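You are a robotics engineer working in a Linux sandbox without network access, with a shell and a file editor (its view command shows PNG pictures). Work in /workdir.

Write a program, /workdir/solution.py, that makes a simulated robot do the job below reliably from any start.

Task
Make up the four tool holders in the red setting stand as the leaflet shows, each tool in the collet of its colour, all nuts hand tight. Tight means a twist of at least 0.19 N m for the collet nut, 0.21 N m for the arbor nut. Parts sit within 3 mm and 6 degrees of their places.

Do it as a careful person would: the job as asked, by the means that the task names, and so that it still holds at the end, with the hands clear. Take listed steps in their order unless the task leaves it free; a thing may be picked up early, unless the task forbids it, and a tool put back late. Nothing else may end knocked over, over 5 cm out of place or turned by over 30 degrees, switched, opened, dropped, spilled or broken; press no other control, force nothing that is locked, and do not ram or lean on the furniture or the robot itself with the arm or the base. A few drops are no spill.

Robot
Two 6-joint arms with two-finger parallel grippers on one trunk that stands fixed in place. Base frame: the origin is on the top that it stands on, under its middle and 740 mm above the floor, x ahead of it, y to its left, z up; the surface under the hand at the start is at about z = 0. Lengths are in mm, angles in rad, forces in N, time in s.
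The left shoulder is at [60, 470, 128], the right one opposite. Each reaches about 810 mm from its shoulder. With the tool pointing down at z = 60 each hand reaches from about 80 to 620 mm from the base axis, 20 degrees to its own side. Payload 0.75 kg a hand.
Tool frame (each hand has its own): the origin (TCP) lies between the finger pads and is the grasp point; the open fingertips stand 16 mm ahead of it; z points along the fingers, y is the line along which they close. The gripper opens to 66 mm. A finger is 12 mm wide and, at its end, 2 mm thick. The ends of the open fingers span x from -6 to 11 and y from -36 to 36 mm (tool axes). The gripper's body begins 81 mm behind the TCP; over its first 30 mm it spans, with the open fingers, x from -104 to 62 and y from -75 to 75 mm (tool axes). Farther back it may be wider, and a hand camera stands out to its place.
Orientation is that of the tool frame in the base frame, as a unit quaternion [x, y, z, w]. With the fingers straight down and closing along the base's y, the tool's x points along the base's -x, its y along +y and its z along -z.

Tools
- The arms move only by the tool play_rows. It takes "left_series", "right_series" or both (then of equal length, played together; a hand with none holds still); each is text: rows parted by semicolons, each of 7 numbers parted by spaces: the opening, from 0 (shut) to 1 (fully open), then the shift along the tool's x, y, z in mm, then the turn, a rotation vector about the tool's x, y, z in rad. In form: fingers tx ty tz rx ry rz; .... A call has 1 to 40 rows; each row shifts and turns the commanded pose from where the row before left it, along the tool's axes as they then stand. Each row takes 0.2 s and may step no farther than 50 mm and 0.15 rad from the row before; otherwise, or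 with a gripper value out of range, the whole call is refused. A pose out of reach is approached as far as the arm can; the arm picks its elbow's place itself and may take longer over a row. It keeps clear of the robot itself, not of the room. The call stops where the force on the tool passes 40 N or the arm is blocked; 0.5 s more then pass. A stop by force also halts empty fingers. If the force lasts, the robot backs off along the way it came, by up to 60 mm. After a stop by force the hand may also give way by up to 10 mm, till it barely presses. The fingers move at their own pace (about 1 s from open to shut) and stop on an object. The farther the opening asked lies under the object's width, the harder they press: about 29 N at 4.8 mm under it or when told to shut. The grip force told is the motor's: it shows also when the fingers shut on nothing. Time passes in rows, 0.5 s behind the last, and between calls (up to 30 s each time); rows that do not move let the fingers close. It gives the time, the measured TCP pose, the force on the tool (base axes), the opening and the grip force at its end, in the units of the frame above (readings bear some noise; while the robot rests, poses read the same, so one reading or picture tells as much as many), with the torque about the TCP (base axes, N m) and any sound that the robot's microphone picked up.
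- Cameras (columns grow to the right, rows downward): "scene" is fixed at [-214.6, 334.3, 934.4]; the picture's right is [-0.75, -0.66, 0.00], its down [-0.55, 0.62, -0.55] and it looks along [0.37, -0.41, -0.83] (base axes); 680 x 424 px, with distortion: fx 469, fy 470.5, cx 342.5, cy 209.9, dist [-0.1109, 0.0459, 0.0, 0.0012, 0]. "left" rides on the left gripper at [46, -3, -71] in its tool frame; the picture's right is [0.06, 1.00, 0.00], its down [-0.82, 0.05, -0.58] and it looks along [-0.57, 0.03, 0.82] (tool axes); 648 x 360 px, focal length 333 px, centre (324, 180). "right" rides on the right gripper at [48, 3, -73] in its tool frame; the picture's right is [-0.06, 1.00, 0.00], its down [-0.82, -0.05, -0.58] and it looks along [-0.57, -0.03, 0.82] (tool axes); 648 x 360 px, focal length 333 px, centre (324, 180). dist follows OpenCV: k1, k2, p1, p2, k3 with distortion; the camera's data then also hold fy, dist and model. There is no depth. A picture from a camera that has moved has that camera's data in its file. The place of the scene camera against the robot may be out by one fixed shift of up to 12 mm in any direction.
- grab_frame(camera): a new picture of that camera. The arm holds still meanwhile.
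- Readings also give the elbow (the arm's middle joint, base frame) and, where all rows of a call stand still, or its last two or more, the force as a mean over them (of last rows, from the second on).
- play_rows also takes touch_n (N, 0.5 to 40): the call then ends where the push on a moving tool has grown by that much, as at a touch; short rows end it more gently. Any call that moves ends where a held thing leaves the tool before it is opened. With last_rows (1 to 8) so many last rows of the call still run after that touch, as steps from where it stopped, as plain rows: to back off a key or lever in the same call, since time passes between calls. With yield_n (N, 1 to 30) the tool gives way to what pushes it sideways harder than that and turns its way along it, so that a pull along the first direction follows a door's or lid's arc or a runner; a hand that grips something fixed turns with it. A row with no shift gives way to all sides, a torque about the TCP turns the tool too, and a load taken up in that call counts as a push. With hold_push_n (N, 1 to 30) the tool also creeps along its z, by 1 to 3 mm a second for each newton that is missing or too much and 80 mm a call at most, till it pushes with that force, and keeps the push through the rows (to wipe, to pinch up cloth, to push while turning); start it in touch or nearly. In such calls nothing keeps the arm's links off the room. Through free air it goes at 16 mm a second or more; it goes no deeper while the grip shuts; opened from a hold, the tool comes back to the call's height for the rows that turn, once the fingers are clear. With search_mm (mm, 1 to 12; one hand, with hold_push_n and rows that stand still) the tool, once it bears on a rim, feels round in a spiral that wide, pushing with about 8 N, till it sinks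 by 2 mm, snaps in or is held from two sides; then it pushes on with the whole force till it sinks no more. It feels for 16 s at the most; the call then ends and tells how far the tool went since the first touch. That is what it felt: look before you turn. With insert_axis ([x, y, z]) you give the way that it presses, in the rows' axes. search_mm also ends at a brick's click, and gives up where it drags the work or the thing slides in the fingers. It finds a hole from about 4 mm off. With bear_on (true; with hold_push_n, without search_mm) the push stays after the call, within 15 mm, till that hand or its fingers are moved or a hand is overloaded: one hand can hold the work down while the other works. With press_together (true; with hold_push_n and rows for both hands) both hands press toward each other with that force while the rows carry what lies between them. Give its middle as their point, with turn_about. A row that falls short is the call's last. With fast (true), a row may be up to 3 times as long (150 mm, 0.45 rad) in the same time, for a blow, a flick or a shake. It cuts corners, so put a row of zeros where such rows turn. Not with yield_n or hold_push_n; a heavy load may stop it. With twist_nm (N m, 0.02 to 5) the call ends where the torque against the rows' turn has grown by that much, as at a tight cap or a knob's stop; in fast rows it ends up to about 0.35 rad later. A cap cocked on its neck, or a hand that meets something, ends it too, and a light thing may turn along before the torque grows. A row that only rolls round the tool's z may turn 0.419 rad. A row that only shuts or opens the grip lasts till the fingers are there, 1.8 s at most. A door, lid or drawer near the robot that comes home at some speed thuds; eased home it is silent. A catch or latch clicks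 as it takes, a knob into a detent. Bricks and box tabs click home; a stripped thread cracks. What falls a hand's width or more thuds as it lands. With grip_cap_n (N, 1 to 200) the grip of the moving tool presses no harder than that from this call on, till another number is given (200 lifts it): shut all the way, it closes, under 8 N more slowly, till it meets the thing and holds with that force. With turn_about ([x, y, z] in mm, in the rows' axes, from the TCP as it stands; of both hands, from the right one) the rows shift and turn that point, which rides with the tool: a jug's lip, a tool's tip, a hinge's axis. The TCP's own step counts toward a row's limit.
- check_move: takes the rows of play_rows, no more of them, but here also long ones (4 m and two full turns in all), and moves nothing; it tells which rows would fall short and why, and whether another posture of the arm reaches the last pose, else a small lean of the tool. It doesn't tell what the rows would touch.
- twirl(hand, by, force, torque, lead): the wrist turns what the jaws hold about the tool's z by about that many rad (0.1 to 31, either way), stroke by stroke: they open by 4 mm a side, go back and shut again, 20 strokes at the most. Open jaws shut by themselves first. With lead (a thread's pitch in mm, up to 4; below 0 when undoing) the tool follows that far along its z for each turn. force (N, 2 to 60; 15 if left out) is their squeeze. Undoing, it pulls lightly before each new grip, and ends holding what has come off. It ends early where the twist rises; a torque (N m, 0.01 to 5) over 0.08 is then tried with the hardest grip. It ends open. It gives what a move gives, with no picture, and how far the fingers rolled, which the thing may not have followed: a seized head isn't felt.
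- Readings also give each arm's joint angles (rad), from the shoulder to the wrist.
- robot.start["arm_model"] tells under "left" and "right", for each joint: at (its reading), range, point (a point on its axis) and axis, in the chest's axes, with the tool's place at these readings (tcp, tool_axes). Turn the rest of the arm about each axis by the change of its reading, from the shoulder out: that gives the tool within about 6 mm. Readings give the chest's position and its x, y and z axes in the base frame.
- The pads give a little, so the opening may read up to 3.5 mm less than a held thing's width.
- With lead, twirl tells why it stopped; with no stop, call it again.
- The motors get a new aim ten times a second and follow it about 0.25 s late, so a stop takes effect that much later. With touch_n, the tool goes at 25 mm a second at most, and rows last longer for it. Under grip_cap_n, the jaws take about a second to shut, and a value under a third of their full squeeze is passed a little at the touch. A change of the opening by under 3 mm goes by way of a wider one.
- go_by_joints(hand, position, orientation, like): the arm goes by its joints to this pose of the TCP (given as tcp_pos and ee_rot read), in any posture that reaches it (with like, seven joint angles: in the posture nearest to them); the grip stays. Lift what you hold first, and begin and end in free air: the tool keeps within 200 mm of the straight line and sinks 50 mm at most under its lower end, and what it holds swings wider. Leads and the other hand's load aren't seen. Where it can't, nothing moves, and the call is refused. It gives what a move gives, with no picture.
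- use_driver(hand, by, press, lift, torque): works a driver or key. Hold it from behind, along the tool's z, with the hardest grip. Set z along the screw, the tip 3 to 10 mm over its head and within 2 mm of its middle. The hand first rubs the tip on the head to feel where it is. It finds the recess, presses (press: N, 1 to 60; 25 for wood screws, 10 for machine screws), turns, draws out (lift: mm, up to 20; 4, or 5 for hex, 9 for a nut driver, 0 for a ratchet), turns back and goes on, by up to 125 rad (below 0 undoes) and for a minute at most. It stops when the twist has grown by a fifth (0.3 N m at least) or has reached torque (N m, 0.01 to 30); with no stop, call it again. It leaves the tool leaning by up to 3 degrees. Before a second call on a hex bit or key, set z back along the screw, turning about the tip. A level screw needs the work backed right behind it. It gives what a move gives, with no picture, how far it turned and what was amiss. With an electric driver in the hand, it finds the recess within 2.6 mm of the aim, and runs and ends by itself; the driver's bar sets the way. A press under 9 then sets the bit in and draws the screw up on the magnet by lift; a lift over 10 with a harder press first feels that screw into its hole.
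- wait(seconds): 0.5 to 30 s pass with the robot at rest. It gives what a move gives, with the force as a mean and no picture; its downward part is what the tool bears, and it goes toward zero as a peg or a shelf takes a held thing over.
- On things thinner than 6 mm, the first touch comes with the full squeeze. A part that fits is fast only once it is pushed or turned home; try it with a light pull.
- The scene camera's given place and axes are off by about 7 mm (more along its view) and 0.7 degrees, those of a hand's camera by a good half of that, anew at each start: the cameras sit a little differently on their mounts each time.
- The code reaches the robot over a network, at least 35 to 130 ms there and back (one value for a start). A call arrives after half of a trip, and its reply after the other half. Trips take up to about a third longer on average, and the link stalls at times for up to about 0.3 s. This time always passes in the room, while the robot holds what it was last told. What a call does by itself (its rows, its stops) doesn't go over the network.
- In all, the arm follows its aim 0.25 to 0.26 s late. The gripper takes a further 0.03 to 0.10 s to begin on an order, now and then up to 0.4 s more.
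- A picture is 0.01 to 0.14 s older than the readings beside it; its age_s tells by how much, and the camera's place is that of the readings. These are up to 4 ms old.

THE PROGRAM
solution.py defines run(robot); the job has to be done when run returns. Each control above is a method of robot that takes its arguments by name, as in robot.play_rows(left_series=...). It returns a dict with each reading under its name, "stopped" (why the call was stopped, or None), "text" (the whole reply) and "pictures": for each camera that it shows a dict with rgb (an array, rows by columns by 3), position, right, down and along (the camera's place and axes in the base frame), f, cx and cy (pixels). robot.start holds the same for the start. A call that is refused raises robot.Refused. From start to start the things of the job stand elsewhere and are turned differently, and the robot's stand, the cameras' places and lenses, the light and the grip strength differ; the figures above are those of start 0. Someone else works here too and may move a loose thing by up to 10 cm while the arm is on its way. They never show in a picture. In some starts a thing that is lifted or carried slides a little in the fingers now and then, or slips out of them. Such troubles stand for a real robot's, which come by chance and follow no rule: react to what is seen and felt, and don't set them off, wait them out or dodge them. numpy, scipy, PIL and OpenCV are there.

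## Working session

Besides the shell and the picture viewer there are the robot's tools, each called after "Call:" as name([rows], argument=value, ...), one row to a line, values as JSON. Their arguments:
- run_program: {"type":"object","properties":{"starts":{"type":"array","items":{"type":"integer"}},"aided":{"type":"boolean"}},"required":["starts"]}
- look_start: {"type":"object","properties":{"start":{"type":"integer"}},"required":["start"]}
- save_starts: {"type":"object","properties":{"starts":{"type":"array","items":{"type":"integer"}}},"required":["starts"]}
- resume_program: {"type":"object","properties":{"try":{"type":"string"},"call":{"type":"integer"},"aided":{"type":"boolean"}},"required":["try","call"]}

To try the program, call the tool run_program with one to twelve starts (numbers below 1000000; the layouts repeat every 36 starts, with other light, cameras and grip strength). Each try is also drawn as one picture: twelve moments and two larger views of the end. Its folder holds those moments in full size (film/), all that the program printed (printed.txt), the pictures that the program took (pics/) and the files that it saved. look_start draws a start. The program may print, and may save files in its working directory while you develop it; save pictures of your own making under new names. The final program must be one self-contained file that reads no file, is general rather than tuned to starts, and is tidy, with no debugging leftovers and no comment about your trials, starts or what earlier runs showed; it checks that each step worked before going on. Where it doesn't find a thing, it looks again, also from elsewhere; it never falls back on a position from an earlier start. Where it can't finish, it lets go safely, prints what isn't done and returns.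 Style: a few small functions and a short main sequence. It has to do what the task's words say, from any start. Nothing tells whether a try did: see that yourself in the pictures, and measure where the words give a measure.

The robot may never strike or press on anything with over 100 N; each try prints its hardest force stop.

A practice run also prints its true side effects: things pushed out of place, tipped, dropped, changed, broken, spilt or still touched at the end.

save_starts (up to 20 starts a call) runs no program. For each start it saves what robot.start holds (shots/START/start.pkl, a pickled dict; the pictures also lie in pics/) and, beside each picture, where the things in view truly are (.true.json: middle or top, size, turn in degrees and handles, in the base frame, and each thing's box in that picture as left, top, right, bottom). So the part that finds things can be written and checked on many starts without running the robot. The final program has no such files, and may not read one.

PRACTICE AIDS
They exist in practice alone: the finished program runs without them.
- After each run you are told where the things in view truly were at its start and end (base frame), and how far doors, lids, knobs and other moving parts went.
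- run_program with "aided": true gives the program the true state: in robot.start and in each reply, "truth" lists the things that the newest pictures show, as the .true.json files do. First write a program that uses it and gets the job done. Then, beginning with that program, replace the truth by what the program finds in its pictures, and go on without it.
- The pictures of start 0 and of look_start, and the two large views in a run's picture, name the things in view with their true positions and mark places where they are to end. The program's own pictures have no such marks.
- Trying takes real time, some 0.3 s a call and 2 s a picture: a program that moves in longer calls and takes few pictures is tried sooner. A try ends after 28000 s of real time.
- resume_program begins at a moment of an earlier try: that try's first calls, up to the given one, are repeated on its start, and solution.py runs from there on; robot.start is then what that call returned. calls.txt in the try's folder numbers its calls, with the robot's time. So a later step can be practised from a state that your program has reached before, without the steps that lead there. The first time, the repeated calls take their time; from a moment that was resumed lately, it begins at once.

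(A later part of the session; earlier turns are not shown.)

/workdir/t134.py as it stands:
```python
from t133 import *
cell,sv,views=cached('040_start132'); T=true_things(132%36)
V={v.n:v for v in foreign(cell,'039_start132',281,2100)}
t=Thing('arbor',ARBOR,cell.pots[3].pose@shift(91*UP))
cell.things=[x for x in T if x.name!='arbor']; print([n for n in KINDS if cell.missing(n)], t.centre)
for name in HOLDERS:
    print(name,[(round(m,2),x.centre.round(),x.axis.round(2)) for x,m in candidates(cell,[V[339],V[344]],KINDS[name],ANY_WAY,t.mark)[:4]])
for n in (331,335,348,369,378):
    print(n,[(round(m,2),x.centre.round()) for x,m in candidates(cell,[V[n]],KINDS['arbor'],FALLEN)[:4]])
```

```bash
cd /workdir && cat src/h_*.py
```

```text
# ---------------------------------------------------------------- finding the parts

# Slopes at which short parts, cutters and holders are sought: as laid out, as fallen, and in any way.
LAID_OUT = [90], [90], [0]
FALLEN = [90, 0, -90], [90, 0, 14, -14], [0, 14, -14]
ANY_WAY = span(-90, 90, 30), span(-30, 90, 10), span(-90, 90, 15)
# Pixels within which edges are sought, step by step.
FAR_WINDOWS, NEAR_WINDOWS, FINE_WINDOWS = (5, 3.5, 2.5, 2), (10, 7, 5, 3, 2), (4, 3, 2, 2)
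# Matches below which a part counts as absent, above which it counts as found, and above which there is no doubt.
ABSENT, FOUND, CERTAIN = 0.07, 0.2, 0.35


def rough_match(view, image, kind, points, axes):
    """How well a view's image of grain and mark fits parts with their marks at the points and with these axes."""
    toward = unit(view.eye - points)
    aspect = np.round(np.arccos(np.clip((toward * axes).sum(1), -1, 1)) / np.pi * (len(kind.signs) - 1)).astype(int)
    side = unit(np.cross(axes, toward))
    frames = (np.stack([np.cross(side, axes), side, axes], 1) @ view.pose[:3, :3]).astype(np.float32)
    origins = ((points - view.eye) @ view.pose[:3, :3])[:, None].astype(np.float32)
    seen = np.concatenate([kind.edge_points[aspect], kind.face_points[aspect]], 1) @ frames + origins
    flat = seen[..., :2] / np.maximum(seen[..., 2:], 5)
    values = sample(image, flat * view.arm.lens.focal + view.arm.lens.centre.astype(np.float32))
    tangents = kind.tangents[aspect] @ frames
    count = tangents.shape[1]
    u, v = np.moveaxis(tangents[..., :2] - flat[:, :count] * tangents[..., 2:], -1, 0)
    edges = (((v * v - u * u) * values[:, :count, 0] - 2 * u * v * values[:, :count, 1]) / (u * u + v * v + 0.01)).mean(1)
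    return edges + 0.4 * (values[:, count:, 2] * kind.signs[aspect]).sum(1)


def attitudes(kind, slopes):
    """Ways in which a part may rest: the axes for each slope (degrees), with the height of the mark over the support."""
    slopes = slopes[2 if kind.name in HOLDERS else 1 if kind.name in CUTTERS else 0]
    for slope in np.radians([slope for slope in slopes if slope >= 0 or kind.name not in EITHER_WAY_UP]):
        headings = circle(int(44.5 * np.cos(slope)) + 1)
        axes = np.c_[np.cos(slope) * np.cos(headings), np.cos(slope) * np.sin(headings), np.sin(slope) + 0 * headings]
        sunk = SOCKET_DEPTH * (kind.name in CUTTERS and slope > 1.5)
        yield axes, np.max((kind.solid.start - [0, kind.mark_height]) @ [np.cos(slope), -np.sin(slope)]) - sunk


def view_worth(view, heights, points):
    """How good a view is for each point: near, from above and unhidden."""
    offset = view.eye - points
    worth = np.minimum(offset[:, Z] / length(offset), 0.85) ** 2 / np.maximum(length(offset), 150) * (offset[:, Z] > 0.4 * length(offset))
    worth *= view.shows(view.project(points[:, None] + 14 * grid([-1, 1], [-1, 1], [0]))).all(1)
    worth[worth > 0] *= ~heights.hides(view.eye, points[worth > 0] + 12 * UP)
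    return worth


def likely_points(cell, views, marks, height, spreading, supports, near):
    """Points at a height over each of the supports near which the views show a mark; if a point is given, only those around it."""
    points, heights = [], cell.heights()
    for support in supports:
        mark, weight = consensus(views, marks, height + support)
        likely = cv2.dilate(mark * (weight > 0.01), np.ones((2 * int(spreading / PLAN_CELL) + 1,) * 2)) > 0.3
        likely[1::2], likely[:, 1::2] = False, False
        level = plan_points(likely, height + support)
        supported = (cell.on_board(level) == (support == BOARD_TOP)) & (heights.top(level) > support - 5)
        points.append(level[supported if near is None else length((level - near)[:, :2]) < 50])
    return np.vstack(points)


def scored(views, images, kind, heights, points, axes):
    """For each point of a kind's mark a row: how well the best of the axes fits, the point and that axis."""
    points = points[(heights.top(points) < points[:, Z]) & (np.abs(points[:, :2] - TABLE_MIDDLE) < TABLE_REACH).all(1)]
    worth = np.array([view_worth(view, heights, points) for view in views])
    worth *= worth >= np.sort(worth, axis=0)[-min(4, len(views))]
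    scores = np.zeros((len(points), len(axes)))
    for view, image, own in zip(views, images, worth / (worth.sum(0) + 1e-3)):
        shown = np.flatnonzero(own)
        for part in np.array_split(shown, len(shown) * len(axes) // 4000 + 1) if len(shown) else []:
            score = rough_match(view, image, kind, np.repeat(points[part], len(axes), 0), np.tile(axes, (len(part), 1)))
            scores[part] += own[part, None] * score.reshape(len(part), -1)
    return np.c_[scores.max(1), points, axes[scores.argmax(1)]]


def guesses(cell, views, kind, heights, slopes, near):
    """Yields poses that may be those of a kind's parts, the likeliest first."""
    images, options = [np.dstack([view.grain, view.softened(view.mask(kind.mark))]) for view in views], []
    supports = (0, BOARD_TOP, PLATE_TOP, POT.top)[:2 if slopes is LAID_OUT else 3 if near is None else 4]
    for axes, height in attitudes(kind, slopes):
        spreading = 0.7 * kind.solid.radius * (abs(axes[0, Z]) > 0.6)
        points = likely_points(cell, views, [image[..., 2] for image in images], height, spreading, supports, near)
        options.append(scored(views, images, kind, heights, points, axes))
    for berth in cell.berths(kind.name):
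        points = berth + grid(span(-6, 6, 2), span(-6, 6, 2), [kind.mark_height])
        options.append(scored(views, images, kind, heights, points, UP[None]))
    options = np.vstack(options)
    while np.any(options[:, 0] > 0.1):
        _, point, axis = np.split(options[options[:, 0].argmax()], [1, 4])
        yield pointing(point, axis) @ shift(-kind.mark_height * UP)
        options = options[(length(options[:, 1:4] - point) > 15) | (options[:, 4:] @ axis < 0.9)]


def colour_fit(views, thing, others):
    """How well the views show the thing's materials where they should be (0 to 1)."""
    fits, materials = [np.zeros(0)], [np.zeros(0)]
    for view in views:
        pixels = view.project(thing.skin()[::len(thing.solid.skin) // 700 + 1])
        pixels = pixels[view.shows(pixels)]
        _, which, _, material = first_hits([thing] + others, view.eye, view.rays(pixels))
        telling = (which == 0) & (material > NAMES.index("steel"))
        if telling.any():
            fits.append(likeness(view.hsv(sample(view.rgb, pixels[telling][None]))[0], material[telling]))
            materials.append(material[telling])
    fits, materials = np.concatenate(fits), np.concatenate(materials)
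    share = 85 if thing.name in CUTTERS else 45
    shown = [fits[materials == material] for material in np.unique(materials)]
    return min([np.percentile(own, share) for own in shown if len(own) >= 8], default=0.5)


def alignment(view, pixels, across):
    """How well the view's grain runs along edges that are expected at some pixels (up to 1)."""
    (u, v), grain = unit(across).T, sample(view.grain, pixels)
    return (u * u - v * v) * grain[..., 0] + 2 * u * v * grain[..., 1]


def nudged(views, thing, others):
    """A lying thing, shifted and turned a little so that its outline, not the gleams on it, will be fitted."""
    steps = grid(span(-9, 9, 1.5), span(-9, 9, 1.5), [0], span(-0.125, 0.125, 0.025))
    motions = shift(thing.centre + steps[:, :3]) @ spin(Z, steps[:, 3]) @ shift(-thing.centre)
    votes = [np.zeros((len(motions), 1))]
    for view in views:
        points, across, _ = (found[::2] for found in visible_edges(view, [thing], others))
        votes += [alignment(view, view.project(carried(motions, points)), across)] if len(points) else []
    return thing.at(motions[np.argmax(np.hstack(votes).mean(1) - 0.003 * length(steps * [1, 1, 1, 50]))] @ thing.pose)


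def moved_onto(views, thing, others, doubt, windows):
    middle = shift(thing.solid.middle * UP)
    return thing.at(fit_edges(views, [thing], others, thing.pose @ middle, doubt, windows)[0] @ inverse(middle))


def evidence(view, thing, others):
    """How well a view shows a thing's edges (0 to 1). Unless it is slim, each direction counts, so one long edge will not do."""
    points, across, materials = visible_edges(view, [thing], others)
    if len(points) < 10:
        return 0.01
    pixels, along = view.project(points), view.project(thing.centre + thing.axis) - view.project(thing.centre)
    off, sure = find_edges(view, pixels, across, materials, 2)
    votes = (sure * (np.abs(off) < 1.2) + alignment(view, pixels[None], across)[0]) / 2
    if thing.name in CUTTERS:
        return max(0.01, votes.mean() * min(0.7, 2 * length(np.cross(thing.axis, unit(view.eye - thing.centre)))))
    direction = np.round((np.arctan2(*across.T) - np.arctan2(*along)) / (np.pi / 4)).astype(int) % 4
    counts = np.bincount(direction, minlength=4)
    return gmean(np.maximum(np.bincount(direction, votes, 4) / (counts + 2), 0) + 0.01, weights=np.clip(counts, [15, 0, 15, 0], 15))


def fitted(views, thing, others, doubt, windows):
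    """The thing moved onto its edges, and how well it then matches the views (0 to 1). These may disagree a little."""
    if abs(thing.axis[Z]) < 0.95:
        thing, windows = nudged(views, thing, others), FINE_WINDOWS
    thing = moved_onto(views, thing, others, doubt, windows)
    each = [evidence(view, moved_onto([view], thing, others, doubt_of(0.03, 1.5), (4, 2)) if len(views) > 1 else thing, others) for view in views]
    return thing, gmean(each or [0.01]) * min(1.0, colour_fit(views, thing, others) / 0.7)


def resting_doubt(thing):
    """How far off a first guess at a resting thing may be."""
    if abs(thing.axis[Z]) > 0.995:
        return doubt_of(0.05 if thing.name in CUTTERS else 0.01, [4, 4, 1])
    return doubt_of([0.1, 0.1, 0.01], [3, 4, 4])


def best_views(views, heights, thing, count=3):
    worth = np.array([view_worth(view, heights, thing.centre[None])[0] for view in views])
    return [views[k] for k in np.argsort(-worth)[:count] if worth[k] > 0]


def polished(views, thing, others):
    """The best fit of a thing, from starts that slope a little differently."""
    about = unit(np.cross(UP, thing.axis))
    starts = [thing.at(from_twist(np.r_[slope * about, thing.mark]) @ shift(-thing.mark) @ thing.pose) for slope in span(-0.24, 0.24, 0.12)]
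    return max((fitted(views, start, others, resting_doubt(start), FAR_WINDOWS) for start in starts), key=lambda entry: entry[1])


def candidates(cell, views, kind, slopes, near=None):
    """What may be parts of a kind in the views, apart from the known things: pairs of thing and match."""
    heights, taken, found = cell.heights(), cell.around(), []
    for pose in guesses(cell, views, kind, heights, slopes, near):
        thing = Thing(kind.name, kind.solid, pose)
        if not overlap(thing, taken):
            own = best_views(views, heights, thing)
            thing, match = fitted(own, thing, taken, resting_doubt(thing), FAR_WINDOWS)
            found.append((thing, match * (0.75 if near is not None and len(own) < len(views) else 1)))
            taken += [thing] if match > CERTAIN and near is None else []
        if len(found) > (9 if kind.name in HOLDERS or near is not None else kind.count + 2):
            break
    found.sort(key=lambda entry: -entry[1])
    if near is not None:
        found += [polished(views, thing, taken) for thing, match in found[:3] if ABSENT < match < CERTAIN]
    return sorted(found, key=lambda entry: -entry[1])


def recognise(cell, views, names, slopes, near=None):
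    """Adds the missing parts of these kinds that the views show to the known things."""
    found = [entry for name in names if cell.missing(name) for entry in candidates(cell, views, KINDS[name], slopes, near)]
    for thing, match in sorted(found, key=lambda entry: -entry[1]):
        if match > FOUND + 0.03 * min(cell.tries_at(thing), 3) and cell.missing(thing.name) and not overlap(thing, cell.around()):
            cell.things.append(thing)
            dbg("found", thing.name, "%.2f" % match, thing.centre, thing.axis)


def survey(cell, views):
    """Looks over the table and notes the fixtures and the parts on it."""
    heights = cell.heights()
    worth = (heights.top(TABLE_POINTS) < TABLE_POINTS[:, Z]).astype(float)
    for view in views:
        view.update()
        worth[well_seen(view.arm, (view.reading + view.arm.offsets)[None], TABLE_POINTS)[0] & ~heights.hides(view.eye, TABLE_POINTS)] *= 0.15
    for arm in cell.arms[::-1]:
        views += sweep(cell, arm, TABLE_POINTS, worth, 14)
    for arm in cell.arms:
        leaflet = find_leaflet(views)
        dbg("leaflet", leaflet and leaflet[1])
        if leaflet is not None and np.ptp(leaflet[1]) > LEAFLET_WIDTH + 35:
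            sheet = leaflet_top(*leaflet, 100, 20)
            views += sweep(cell, arm, sheet, np.ones(len(sheet)), 0.04 * len(sheet))
    note_fixtures(cell, views)
    recognise(cell, views, KINDS, LAID_OUT)
    for hole in cell.sockets:
        if cell.column(hole.centre) == [hole]:
            with suppress(Trouble):
                recognise(cell, [look_at(cell, cell.arms, Thing("drill", KINDS["drill"].solid, hole.pose), 0.7)], CUTTERS, LAID_OUT)


def note_fixtures(cell, views):
    leaflet, cell.board, rack = find_leaflet(views), find_board(views), find_rack(views)
    if leaflet is None or cell.board is None:
        raise Trouble("the leaflet or the board is not to be seen")
    cell.slabs = [leaflet_top(*leaflet), slab(cell.board, -BOARD_SIZE / 2, BOARD_SIZE / 2, BOARD_TOP), slab(cell.stand, *PLATE, PLATE_TOP)]
    dbg("leaflet", leaflet[1], "views", len(views))
    cell.sockets = [Thing("socket", socket(6), cell.board @ shift(point)) for point in TOOL_HOLES]
    if rack is not None:
        cell.slabs.append(slab(rack, (-81, -81), (81, 81), RACK_POT.bottom))
        cell.rack_pots = [Thing("rack", RACK_POT, rack @ shift(point * RACK_PITCH)) for point in grid([-0.5, 0.5], [-0.5, 0.5], [0])]
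    cell.surveyed = True


def forget_gone(cell, views):
    """Forgets the loose parts that near views should show but do not. Cutters show too faintly for that."""
    for thing in cell.loose(set(KINDS) - set(CUTTERS)):
        near = [view for view in views if length(view.eye - thing.centre) < 330]
        near = best_views(near, cell.heights([thing]), thing) if near else []
        if near and fitted(near, thing, cell.around([thing]), resting_doubt(thing), NEAR_WINDOWS)[1] < ABSENT:
            dbg("gone", thing.name, thing.centre)
            cell.forget(thing, thing.centre)


def look_closely(cell, thing):
    """Seeks a missing part from two sides where it is expected."""
    with suppress(Trouble):
        close = [look_at(cell, cell.arms, thing, 0.8)]
        close.append(look_at(cell, cell.arms, thing, 1.0, close))
        forget_gone(cell, close)
        recognise(cell, close, HOLDERS if thing.name in HOLDERS else [thing.name], ANY_WAY, thing.mark)


def follow_up(cell, views, name, least, tried):
    """Takes a closer look at what resembles a missing part in the views, unless it was tried before."""
    forget_gone(cell, views[-3:])
    for thing, match in candidates(cell, views, KINDS[name], FALLEN)[:4]:
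        if cell.missing(name) and match >= least and all(length((thing.mark - point)[:2]) > 30 for point in tried):
            dbg("follow up", name, "%.2f" % match, thing.mark)
            tried.append(thing.mark)
            look_closely(cell, thing)


def search(cell, name, earlier):
    """Seeks the missing parts of a kind: by earlier views, around the place where one was last, then all over the table."""
    tried, last = [], cell.last_seen.get(name, place(cell.stand if name in HOLDERS + COLLETS else cell.board))
    if earlier:
        follow_up(cell, earlier, name, ABSENT, tried)
    for radius in (130, 280, 1500):
        points, views = TABLE_POINTS[length((TABLE_POINTS - last)[:, :2]) < radius], []
        worth = (cell.heights().top(points) < points[:, Z] + 30).astype(float)
        for arm in sorted(cell.arms, key=lambda arm: length(place(arm.base) - last)):
            for view in sweep(cell, arm, points, worth, 0.08 * len(points) ** 0.7, 400) if cell.missing(name) else ():
                views.append(view)
                follow_up(cell, [view], name, 2 * ABSENT, tried)
                if not cell.missing(name):
                    return
        if views and cell.missing(name):
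            follow_up(cell, views, name, ABSENT / 2, tried)


def seek_missing(cell, needed=None, earlier=()):
    """Searches once for each kind of part that is missing, and up to five times for the one that is needed now."""
    for name in list(KINDS) * 2:
        while cell.missing(name) and cell.searches[name] < (5 if name == needed and not cell.loose([name]) else 1):
            cell.searches[name] += 1
            dbg("SEARCH", name)
            search(cell, name, earlier)
```

```bash
cd /workdir && cat t133.py; cat src/[a-z]_*.py > lib.py; time python t134.py; cat src/f_cell.py
```

```text
from t36 import *
import json
def foreign(cell,run,lo,hi):
    arms={a.side:a for a in cell.arms}; out=[]
    for f in sorted(glob.glob('runs/%s/pics/*_[lr]*.png'%run),key=lambda f:int(f.split('/')[-1].split('_')[0])):
        n=int(f.split('/')[-1].split('_')[0])
        if not lo<=n<=hi: continue
        a=arms[f.split('_')[-1][:-4]]; j=json.load(open(f[:-4]+'.json'))
        cam=shift(j['position']); cam[:3,:3]=Rotation.from_matrix(np.transpose([j['right'],j['down'],j['along']])).as_matrix()
        q=joints_for(inverse(shift(a.built_shoulder))@cam@inverse(a.built_mount))
        v=View(a,cv2.imread(f)[...,::-1].copy(),q,66); v.n=n; out.append(v)
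    return out
if __name__=='__main__':
    cell,sv,views=cached('040_start132'); print([a.lens.grey for a in cell.arms])
    cell.things=[]
    t=Thing('arbor',ARBOR,cell.pots[3].pose@shift(84*UP))
    V=foreign(cell,'039_start132',281,460)+views[46:48]; ims=[]
    for v in V:
        if v.shows(v.project(t.mark)):
            cell.things=[t]; s,m=measured(cell,[v],t); o=cell.around([t])
            print(v.n,v.arm.side,'d %.0f'%length(v.eye-t.mark),'match %.2f'%m,'ev %.2f'%evidence(v,s,o),'col %.2f'%colour_fit([v],s,o),place(s.pose)-place(t.pose))
            ims.append(crop(v,draw(v,[s],o),t,240,70))
    ims+=[0*ims[0]]*(-len(ims)%6)
    cv2.imwrite('tmp/a.png',np.vstack([np.hstack(ims[i:i+6]) for i in range(0,len(ims),6)][:4]))
['blue collet', 'arbor'] [ 298.7  -197.7    97.65]
chuck [(np.float64(0.02), array([ 315., -216.,   80.]), array([-0.37,  0.34,  0.87])), (np.float64(0.0), array([ 269., -200.,   81.]), array([0.51, 0.03, 0.86])), (np.float64(0.0), array([ 314., -193.,  146.]), array([-0.11, -0.24, -0.96])), (np.float64(0.0), array([ 319., -232.,   65.]), array([-0.05, -0.23, -0.97]))]
arbor [(np.float64(0.18), array([ 297., -202.,   91.]), array([-0.14,  0.37,  0.92])), (np.float64(0.16), array([ 298., -205.,   91.]), array([-0.19,  0.47,  0.86])), (np.float64(0.05), array([ 259., -180.,  153.]), array([0.36, 0.36, 0.86])), (np.float64(0.01), array([ 257., -172.,  161.]), array([-0.21,  0.14, -0.97]))]
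331 [(np.float64(0.0), array([ 264., -249.,   24.])), (np.float64(0.0), array([ 308., -249.,   24.])), (np.float64(0.0), array([ 295., -242.,   23.])), (np.float64(0.0), array([ 310., -241.,   25.]))]
335 [(np.float64(0.44), array([ 296., -200.,   98.])), (np.float64(0.06), array([ 292., -238.,   37.])), (np.float64(0.05), array([ 271., -243.,   36.])), (np.float64(0.05), array([ 260., -242.,   23.]))]
348 [(np.float64(0.44), array([ 295., -198.,   98.])), (np.float64(0.09), array([  89., -370.,   24.])), (np.float64(0.07), array([  97., -376.,   25.])), (np.float64(0.06), array([ 143., -389.,   24.]))]
369 [(np.float64(0.57), array([ 295., -196.,   98.])), (np.float64(0.07), array([ 159., -479.,   24.])), (np.float64(0.02), array([ 515., -231.,   35.])), (np.float64(0.01), array([ 518., -214.,   37.]))]
378 [(np.float64(0.43), array([ 296., -199.,   98.])), (np.float64(0.05), array([ 124., -386.,   24.])), (np.float64(0.05), array([  98., -378.,   24.])), (np.float64(0.05), array([  15., -375.,   24.]))]
# ---------------------------------------------------------------- the work cell

PARKED = np.array([0.0, -0.55, 1.45, 0.0, 1.75, 0.0])
TRUNK = disc(0, 0, 55, 900)


class Cell:
    """What is known of the table: the fixtures, the parts and the room that is not known to be free."""

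    def __init__(self, robot):
        self.arms = [Arm(robot, "left"), Arm(robot, "right")]
        self.stations = {arm: view_stations(arm) for arm in self.arms}
        self.stand, self.board, self.sightings = None, None, []
        self.pots = [Thing("pot", POT, None) for _ in range(4)]
        self.rack_pots, self.sockets, self.slabs, self.things = [], [], [], []
        self.surveyed, self.last_seen, self.searches = False, {}, dict.fromkeys(KINDS, 0)
        self.vain_tries = []
        self.chance = np.random.default_rng(0)

    def set_stand(self, pose):
        self.stand = pose
        for number, pot in enumerate(self.pots):
            pot.pose = None if pose is None else pose @ shift([0, (1.5 - number) * POT_PITCH, 0])

    def around(self, without=()):
        """All solids whose place is known."""
        solids = self.pots + self.rack_pots + self.sockets + self.things
        return [thing for thing in solids if thing.pose is not None and thing not in without]

    def column(self, point, without=()):
        """The upright solids that stand over or under a point."""
        return [thing for thing in self.around(without) if thing.axis[Z] > 0.95 and length((place(thing.pose) - point)[:2]) < 12]

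    def berths(self, name):
        """Places at which a part may stand in or on something. A holder may also hang between two pots of the rack."""
        berths = [place(pot.pose) + (SEATED[name] + KEY_HEIGHT * (name in HOLDERS)) * UP for pot in self.pots]
        if name in HOLDERS:
            berths += [place(a.pose + b.pose) / 2 + RACK_POT.top * UP for a, b in combinations_with_replacement(self.rack_pots, 2)]
        return berths + [place(hole.pose) for hole in self.sockets if name in CUTTERS]

    def loose(self, names):
        return [thing for thing in self.things if thing.name in names and not thing.fitted and thing.pose is not None]

    def missing(self, name):
        return KINDS[name].count - sum(thing.name == name for thing in self.things)

    def on_board(self, points):
        if self.board is None:
            return np.zeros(len(points), bool)
        return (np.abs(carried(inverse(self.board), points)[:, :2]) < BOARD_SIZE / 2).all(1)

    def support(self, point):
        """The height of the stand's plate, the board or the table under a point."""
        spot = carried(inverse(self.stand), point[None])[0]
        on_plate = np.all((PLATE[0] < spot[:2]) & (spot[:2] < PLATE[1])) and spot[Z] > PLATE_TOP
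        return PLATE_TOP if on_plate else BOARD_TOP * self.on_board(point[None])[0]

    def forget(self, thing, point):
        """Notes that a part is no longer where it was, but likely near a point."""
        self.things.remove(thing)
        self.last_seen[thing.name], self.searches[thing.name] = point, 0

    def tries_at(self, thing):
        """How often it was tried in vain to take a part from where this one is."""
        return sum(length(point - thing.centre) < 25 for point in self.vain_tries)

    def unseen(self):
        """Points on top of the room that something unknown may take up."""
        points = grid(span(-100, 800, 4), span(-800, 800, 4), [170])
        if self.surveyed:
            points[:, Z] = max([40] + [kind.solid.top + 10 for kind in KINDS.values() if self.missing(kind.name)])
        else:
            points[points[:, X] > 450, Z] = 290
        return points

    def heights(self, without=(), cautious=False, floor=-np.inf):
        shoulders = [disc(*place(arm.base)[:2], radius, height) for arm in self.arms for radius, height in ((105, 90), (88, 170))]
        points = [TRUNK, *shoulders, *self.slabs] + ([self.unseen()] if cautious else [])
        return shared_heights(np.vstack(points + [thing.skin() for thing in self.around(without)]).tobytes(), floor)

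    def parked(self, arm):
        return np.abs(arm.joints - PARKED)[:3].max() < 0.25

    def park(self, arm):
        if not self.parked(arm):
            travel(arm, self.heights(cautious=True), np.r_[PARKED[:5], np.clip(arm.joints[5], -1.5, 1.5)])

    def move(self, arm, joints, pace=1.0):
        """Takes an arm to the joints, once the other one is parked."""
        self.park(self.arms[arm is self.arms[0]])
        travel(arm, self.heights(cautious=True), joints, pace)

    def room_to_open(self, arm, joints):
        return self.heights().clearance(carried(arm.tool_at(joints[None]), finger_points(OPEN)))[0] >= 5

    def look_from(self, arm, joints, narrow=OPEN):
        """A view from the joints. The fingers open wide for it, but only where they have room."""
        opening = OPEN if self.room_to_open(arm, joints) else narrow
        arm.opening = opening if self.room_to_open(arm, arm.joints) else min(arm.opening, opening)
        self.move(arm, joints)
        if arm.opening != opening:
            arm.set_opening(opening)
        return arm.look()


def view_stations(arm):
    """A spread of joints at which the arm's camera looks down on the table."""
    rng = np.random.default_rng(1)
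    count = 30000
    eye = rng.uniform([0, -150, 240], [560, 750, 480], (count, 3)) * [1, arm.sign, 1]
    along = unit(np.c_[rng.normal(0, 0.5, (count, 2)), -np.ones(count)])
    joints = arm.solve(pointing(eye, along) @ spin(Z, rng.uniform(-np.pi, np.pi, count)) @ inverse(arm.mount))
    return joints[(np.abs(joints[:, 3]) < 1.3) & (np.abs(joints[:, 0]) < 1.7)][:2500]


def coverage(arm, joints, points, border=25):
    """For each of the joints, which points the camera would show, and from how far."""
    seen = carried(inverse(arm.tool_at(joints) @ arm.mount), points)
    free = cv2.erode(arm.lens.between_fingers(arm.mount, OPEN).astype(np.uint8), np.ones((border, border), np.uint8))
    return lookup(free, arm.lens.project(seen)) > 0, length(seen)


def free_stations(cell, arm):
    stations = cell.stations[arm]
    return stations[arm_clearance(arm, cell.heights(cautious=True), stations, OPEN) >= 25]


def effort(arm, joints):
    """Rough time that the arm needs to get to the joints."""
    return (np.abs(joints - arm.joints) * [2, 1.5, 1.5, 1.4, 1.4, 1.4]).max(-1)


def viewpoints(cell, arm, thing, elevation):
    """Joints from which an arm's camera shows a thing well, near to some elevation, and the cost of each."""
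    reach, rise, bearing, roll = grid([130, 170, 230], np.radians([30, 45, 60, 80]), circle(16), circle(8)).T
    toward = -np.c_[np.cos(rise) * np.cos(bearing), np.cos(rise) * np.sin(bearing), np.sin(rise)]
    cameras = pointing(thing.centre - (reach + thing.solid.bound)[:, None] * toward, toward) @ spin(Z, roll) @ spin(X, -0.3)
    joints = arm.solve(cameras @ inverse(arm.mount), 0.05)
    cost = reach / 40 + 4 * np.abs(rise - elevation) + 3 * np.abs(toward @ thing.axis) * (abs(thing.axis[Z]) < 0.7) + np.abs(joints[:, 3])
    reached = np.isfinite(cost)
    joints, cost, points = joints[reached], cost[reached], thing.skin()[::len(thing.solid.skin) // 40]
    if len(joints):
        heights = cell.heights([thing, *cell.column(place(thing.pose))])
        hidden = np.array([heights.hides(eye, points + 3 * UP) for eye in place(cameras[reached])])
        cost += 12 * np.mean(hidden | ~coverage(arm, joints, points)[0], axis=1) + arm.shunned(joints)
        cost += np.where(arm_clearance(arm, cell.heights(cautious=True), joints, OPEN) < 25, np.inf, 0)
    return joints[np.isfinite(cost)], cost[np.isfinite(cost)]


def look_at(cell, arms, thing, elevation, earlier=()):
    """A good view of a thing by the best placed of some arms, from another side than the earlier views."""
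    options = []
    for arm in arms:
        joints, cost = viewpoints(cell, arm, thing, elevation)
        bearings = unit(place(arm.tool_at(joints) @ arm.mount) - thing.centre)
        cost += 1.5 * length(joints - arm.joints) + sum(20 * np.maximum(bearings @ unit(view.eye - thing.centre) - 0.6, 0) for view in earlier)
        options += [(cost.min(), arm, joints[cost.argmin()])] if len(cost) else []
    if not options:
        raise Trouble("no camera can get to the %s" % thing.name)
    _, arm, joints = min(options, key=lambda option: option[0])
    return cell.look_from(arm, joints)


# ---------------------------------------------------------------- calibration on the stand

def guess_stand(view):
    """The pose of the stand that best explains the red in a view, and how well it does (0 to 1)."""
    red = view.mask("red")
    solid = np.minimum.reduce([cv2.blur(view.plan(red * view.free, height), (19, 19)) for height in (35, 55, 80)])
    options = grid(span(150, 450, 4), span(-350, 350, 4), np.radians(span(-24, 24, 3)))
    pots = options[:, None, :2] + POT_PITCH * np.arange(-1.5, 2)[:, None] * np.c_[-np.sin(options[:, 2]), np.cos(options[:, 2])][:, None]
    values = solid[plan_cells(pots)]
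    score = (values.mean(1) + values.min(1)) / 2
    x, y, yaw = options[score.argmax()]
    return shift([x, y, 0]) @ spin(Z, yaw), score.max()


def aligned_to_red(view, stand, pots, most=70):
    """The stand's pose, swung about the camera till its outline covers the red in the picture."""
    expected = np.zeros((HEIGHT + 2 * most, WIDTH + 2 * most), np.float32)
    for pot in pots:
        cv2.fillConvexPoly(expected, cv2.convexHull((view.project(pot.skin()[::7]) + most).astype(np.int32)), 1)
    match = cv2.matchTemplate(expected, (2 * view.mask("red") - 1) * view.free, cv2.TM_CCORR)
    down, right = (most - np.array(np.unravel_index(match.argmax(), match.shape))) / view.arm.lens.focal
    return view.pose @ spin(Y, right) @ spin(X, -down) @ inverse(view.pose) @ stand


def sight_stand(cell, view, guess):
    """Measures the stand from the camera and, if that worked, corrects the calibration with it."""
    pots = [pot.at(guess @ inverse(cell.stand) @ pot.pose) for pot in cell.pots]
    start = aligned_to_red(view, guess, pots)
    pots = [pot.at(start @ inverse(guess) @ pot.pose) for pot in pots]
    pose, information, share = fit_edges([view], pots, [], start, doubt_of(0.08, 25), (14, 9, 6, 4, 2.5, 2))
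    if share < 0.45:
        return False
    cell.sightings.append((view.arm, view.reading, inverse(view.pose) @ pose, np.linalg.inv(information + 1e-4 * np.eye(6))))
    adjust_calibration(cell)
    return True


def adjust_calibration(cell):
    """Fits both arms' errors and the stand's place to all sightings."""
    usual = np.tile(np.r_[[0.035] * 6, [0.007] * 3, [6.0] * 3, [1.0] * 3], 2)
    groups = []
    for arm in cell.arms:
        own = [sighting[1:] for sighting in cell.sightings if sighting[0] is arm]
        if own:
            readings, seen, doubts = map(np.array, zip(*own))
            ahead = arm.tool_at(readings + arm.offsets) @ arm.mount @ seen
            nudges = [to_twist(inverse(ahead) @ arm.tool_at(readings + arm.offsets + nudge) @ arm.mount @ seen) for nudge in 0.0007 * np.eye(6)]
            doubts = doubts + np.einsum("kni,knj->nij", nudges, nudges) + doubt_of(0.0005, 0.15)
            groups.append((arm, readings, inverse(seen), np.linalg.inv(np.linalg.cholesky(doubts))))

    def misfit(values):
        for number, arm in enumerate(cell.arms):
            arm.set_errors(values[15 * number:15 * number + 15])
        cell.set_stand(shift([*values[30:32], 0]) @ spin(Z, values[32]))
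        misses = [values[:30] / usual]
        for arm, readings, unseen, whiten in groups:
            twists = to_twist(unseen @ inverse(arm.tool_at(readings + arm.offsets) @ arm.mount) @ cell.stand)
            miss = np.einsum("nij,nj->ni", whiten, twists)
            misses.append((miss / (1 + (miss ** 2).sum(1, keepdims=True) / 50) ** 0.35).ravel())
        return np.concatenate(misses)

    start = np.r_[cell.arms[0].errors, cell.arms[1].errors, place(cell.stand)[:2], np.arctan2(cell.stand[1, 0], cell.stand[0, 0])]
    misfit(least_squares(misfit, start, x_scale=np.r_[usual, 20, 20, 0.05], max_nfev=40, ftol=1e-5).x)


def first_sight(cell, arm):
    """Finds the stand with an arm that is not calibrated yet."""
    stations, guess, known = free_stations(cell, arm), cell.stand, cell.stand
    for _ in range(10):
        if guess is None:
            wanted = grid([230, 300, 370], span(-330, 330, 30), [50])
        else:
            wanted = carried(guess, grid([-50, 50], span(-180, 180, 30), [15, 85]))
        shown, distance = coverage(arm, stations, wanted)
        steep = place(arm.tool_at(stations) @ arm.mount)[:, 2:] / distance
        best = np.argmax((shown * steep).mean(1) - distance.mean(1) / 1000 - effort(arm, stations) / 100)
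        view = cell.look_from(arm, stations[best])
        stations = stations[length(stations - stations[best]) > 0.6]
        arm.lens.balance([view])
        guess, score = guess_stand(view)
        cell.set_stand(guess if known is None else known)
        if score > 0.45 and sight_stand(cell, view, guess):
            return view
        cell.set_stand(known)
        guess = guess if score > 0.3 and known is None else known
    raise Trouble("the %s camera does not find the stand" % arm.side)


def calibrate(cell, arm, count=10):
    """Looks at the stand from postures that differ as much as possible. Returns the views."""
    views = [first_sight(cell, arm)]
    stations, tried = free_stations(cell, arm), [arm.joints]
    while len(views) < count:
        if len(tried) > 2 * count:
            raise Trouble("the %s arm cannot be calibrated" % arm.side)
        shown, distance = coverage(arm, stations, np.vstack([pot.skin()[::300] for pot in cell.pots]))
        novelty = np.min([length((stations - joints) * [2, 1.5, 1.5, 1, 1.2, 0.5]) for joints in tried], axis=0)
        worth = np.minimum(novelty, 0.5 * len(views) + 0.3) * np.minimum(shown.mean(1), 0.8) ** 2 / distance.mean(1)
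        tried.append(stations[np.argmax(worth / (1 + effort(arm, stations) / 15))])
        with suppress(Trouble):
            view = cell.look_from(arm, tried[-1])
            if sight_stand(cell, view, cell.stand):
                views.append(view)
    arm.lens.balance(views)
    return views


# ---------------------------------------------------------------- survey

TABLE_MIDDLE, TABLE_REACH = np.array([340, -40]), np.array([380, 780])
TABLE_POINTS = grid(span(0, 700, 35), span(-780, 660, 35), [20])


def well_seen(arm, joints, points, farthest=520):
    """For each of the joints, which points the camera shows from near enough and from above."""
    shown, distance = coverage(arm, joints, points, 41)
    height = place(arm.tool_at(joints) @ arm.mount)[:, 2:] - points[:, Z]
    return shown & (distance < farthest) & (height > 0.62 * distance)


def sweep(cell, arm, points, worth, least, farthest=520):
    """Yields views of the points, the most rewarding first, while any promises more than the least worth."""
    stations = cell.chance.permutation(free_stations(cell, arm))[:700]
    seen = well_seen(arm, stations, points, farthest)
    while True:
        heights, gains = cell.heights(), seen @ worth / (1 + effort(arm, stations) / 12)
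        best = np.argsort(-gains)[:25]
        clear = [seen[k] & ~heights.hides(place(arm.tool_at(stations[k]) @ arm.mount), points) for k in best]
        choice = np.argmax([gains[k] * (c @ worth) / (seen[k] @ worth + 1e-9) for k, c in zip(best, clear)])
        if clear[choice] @ worth < least:
            return
        worth[clear[choice]] *= 0.15
        seen[best[choice]] = False
        with suppress(Trouble):
            yield cell.look_from(arm, stations[best[choice]])


real	0m16.055s
user	0m16.838s
sys	0m0.739s
```

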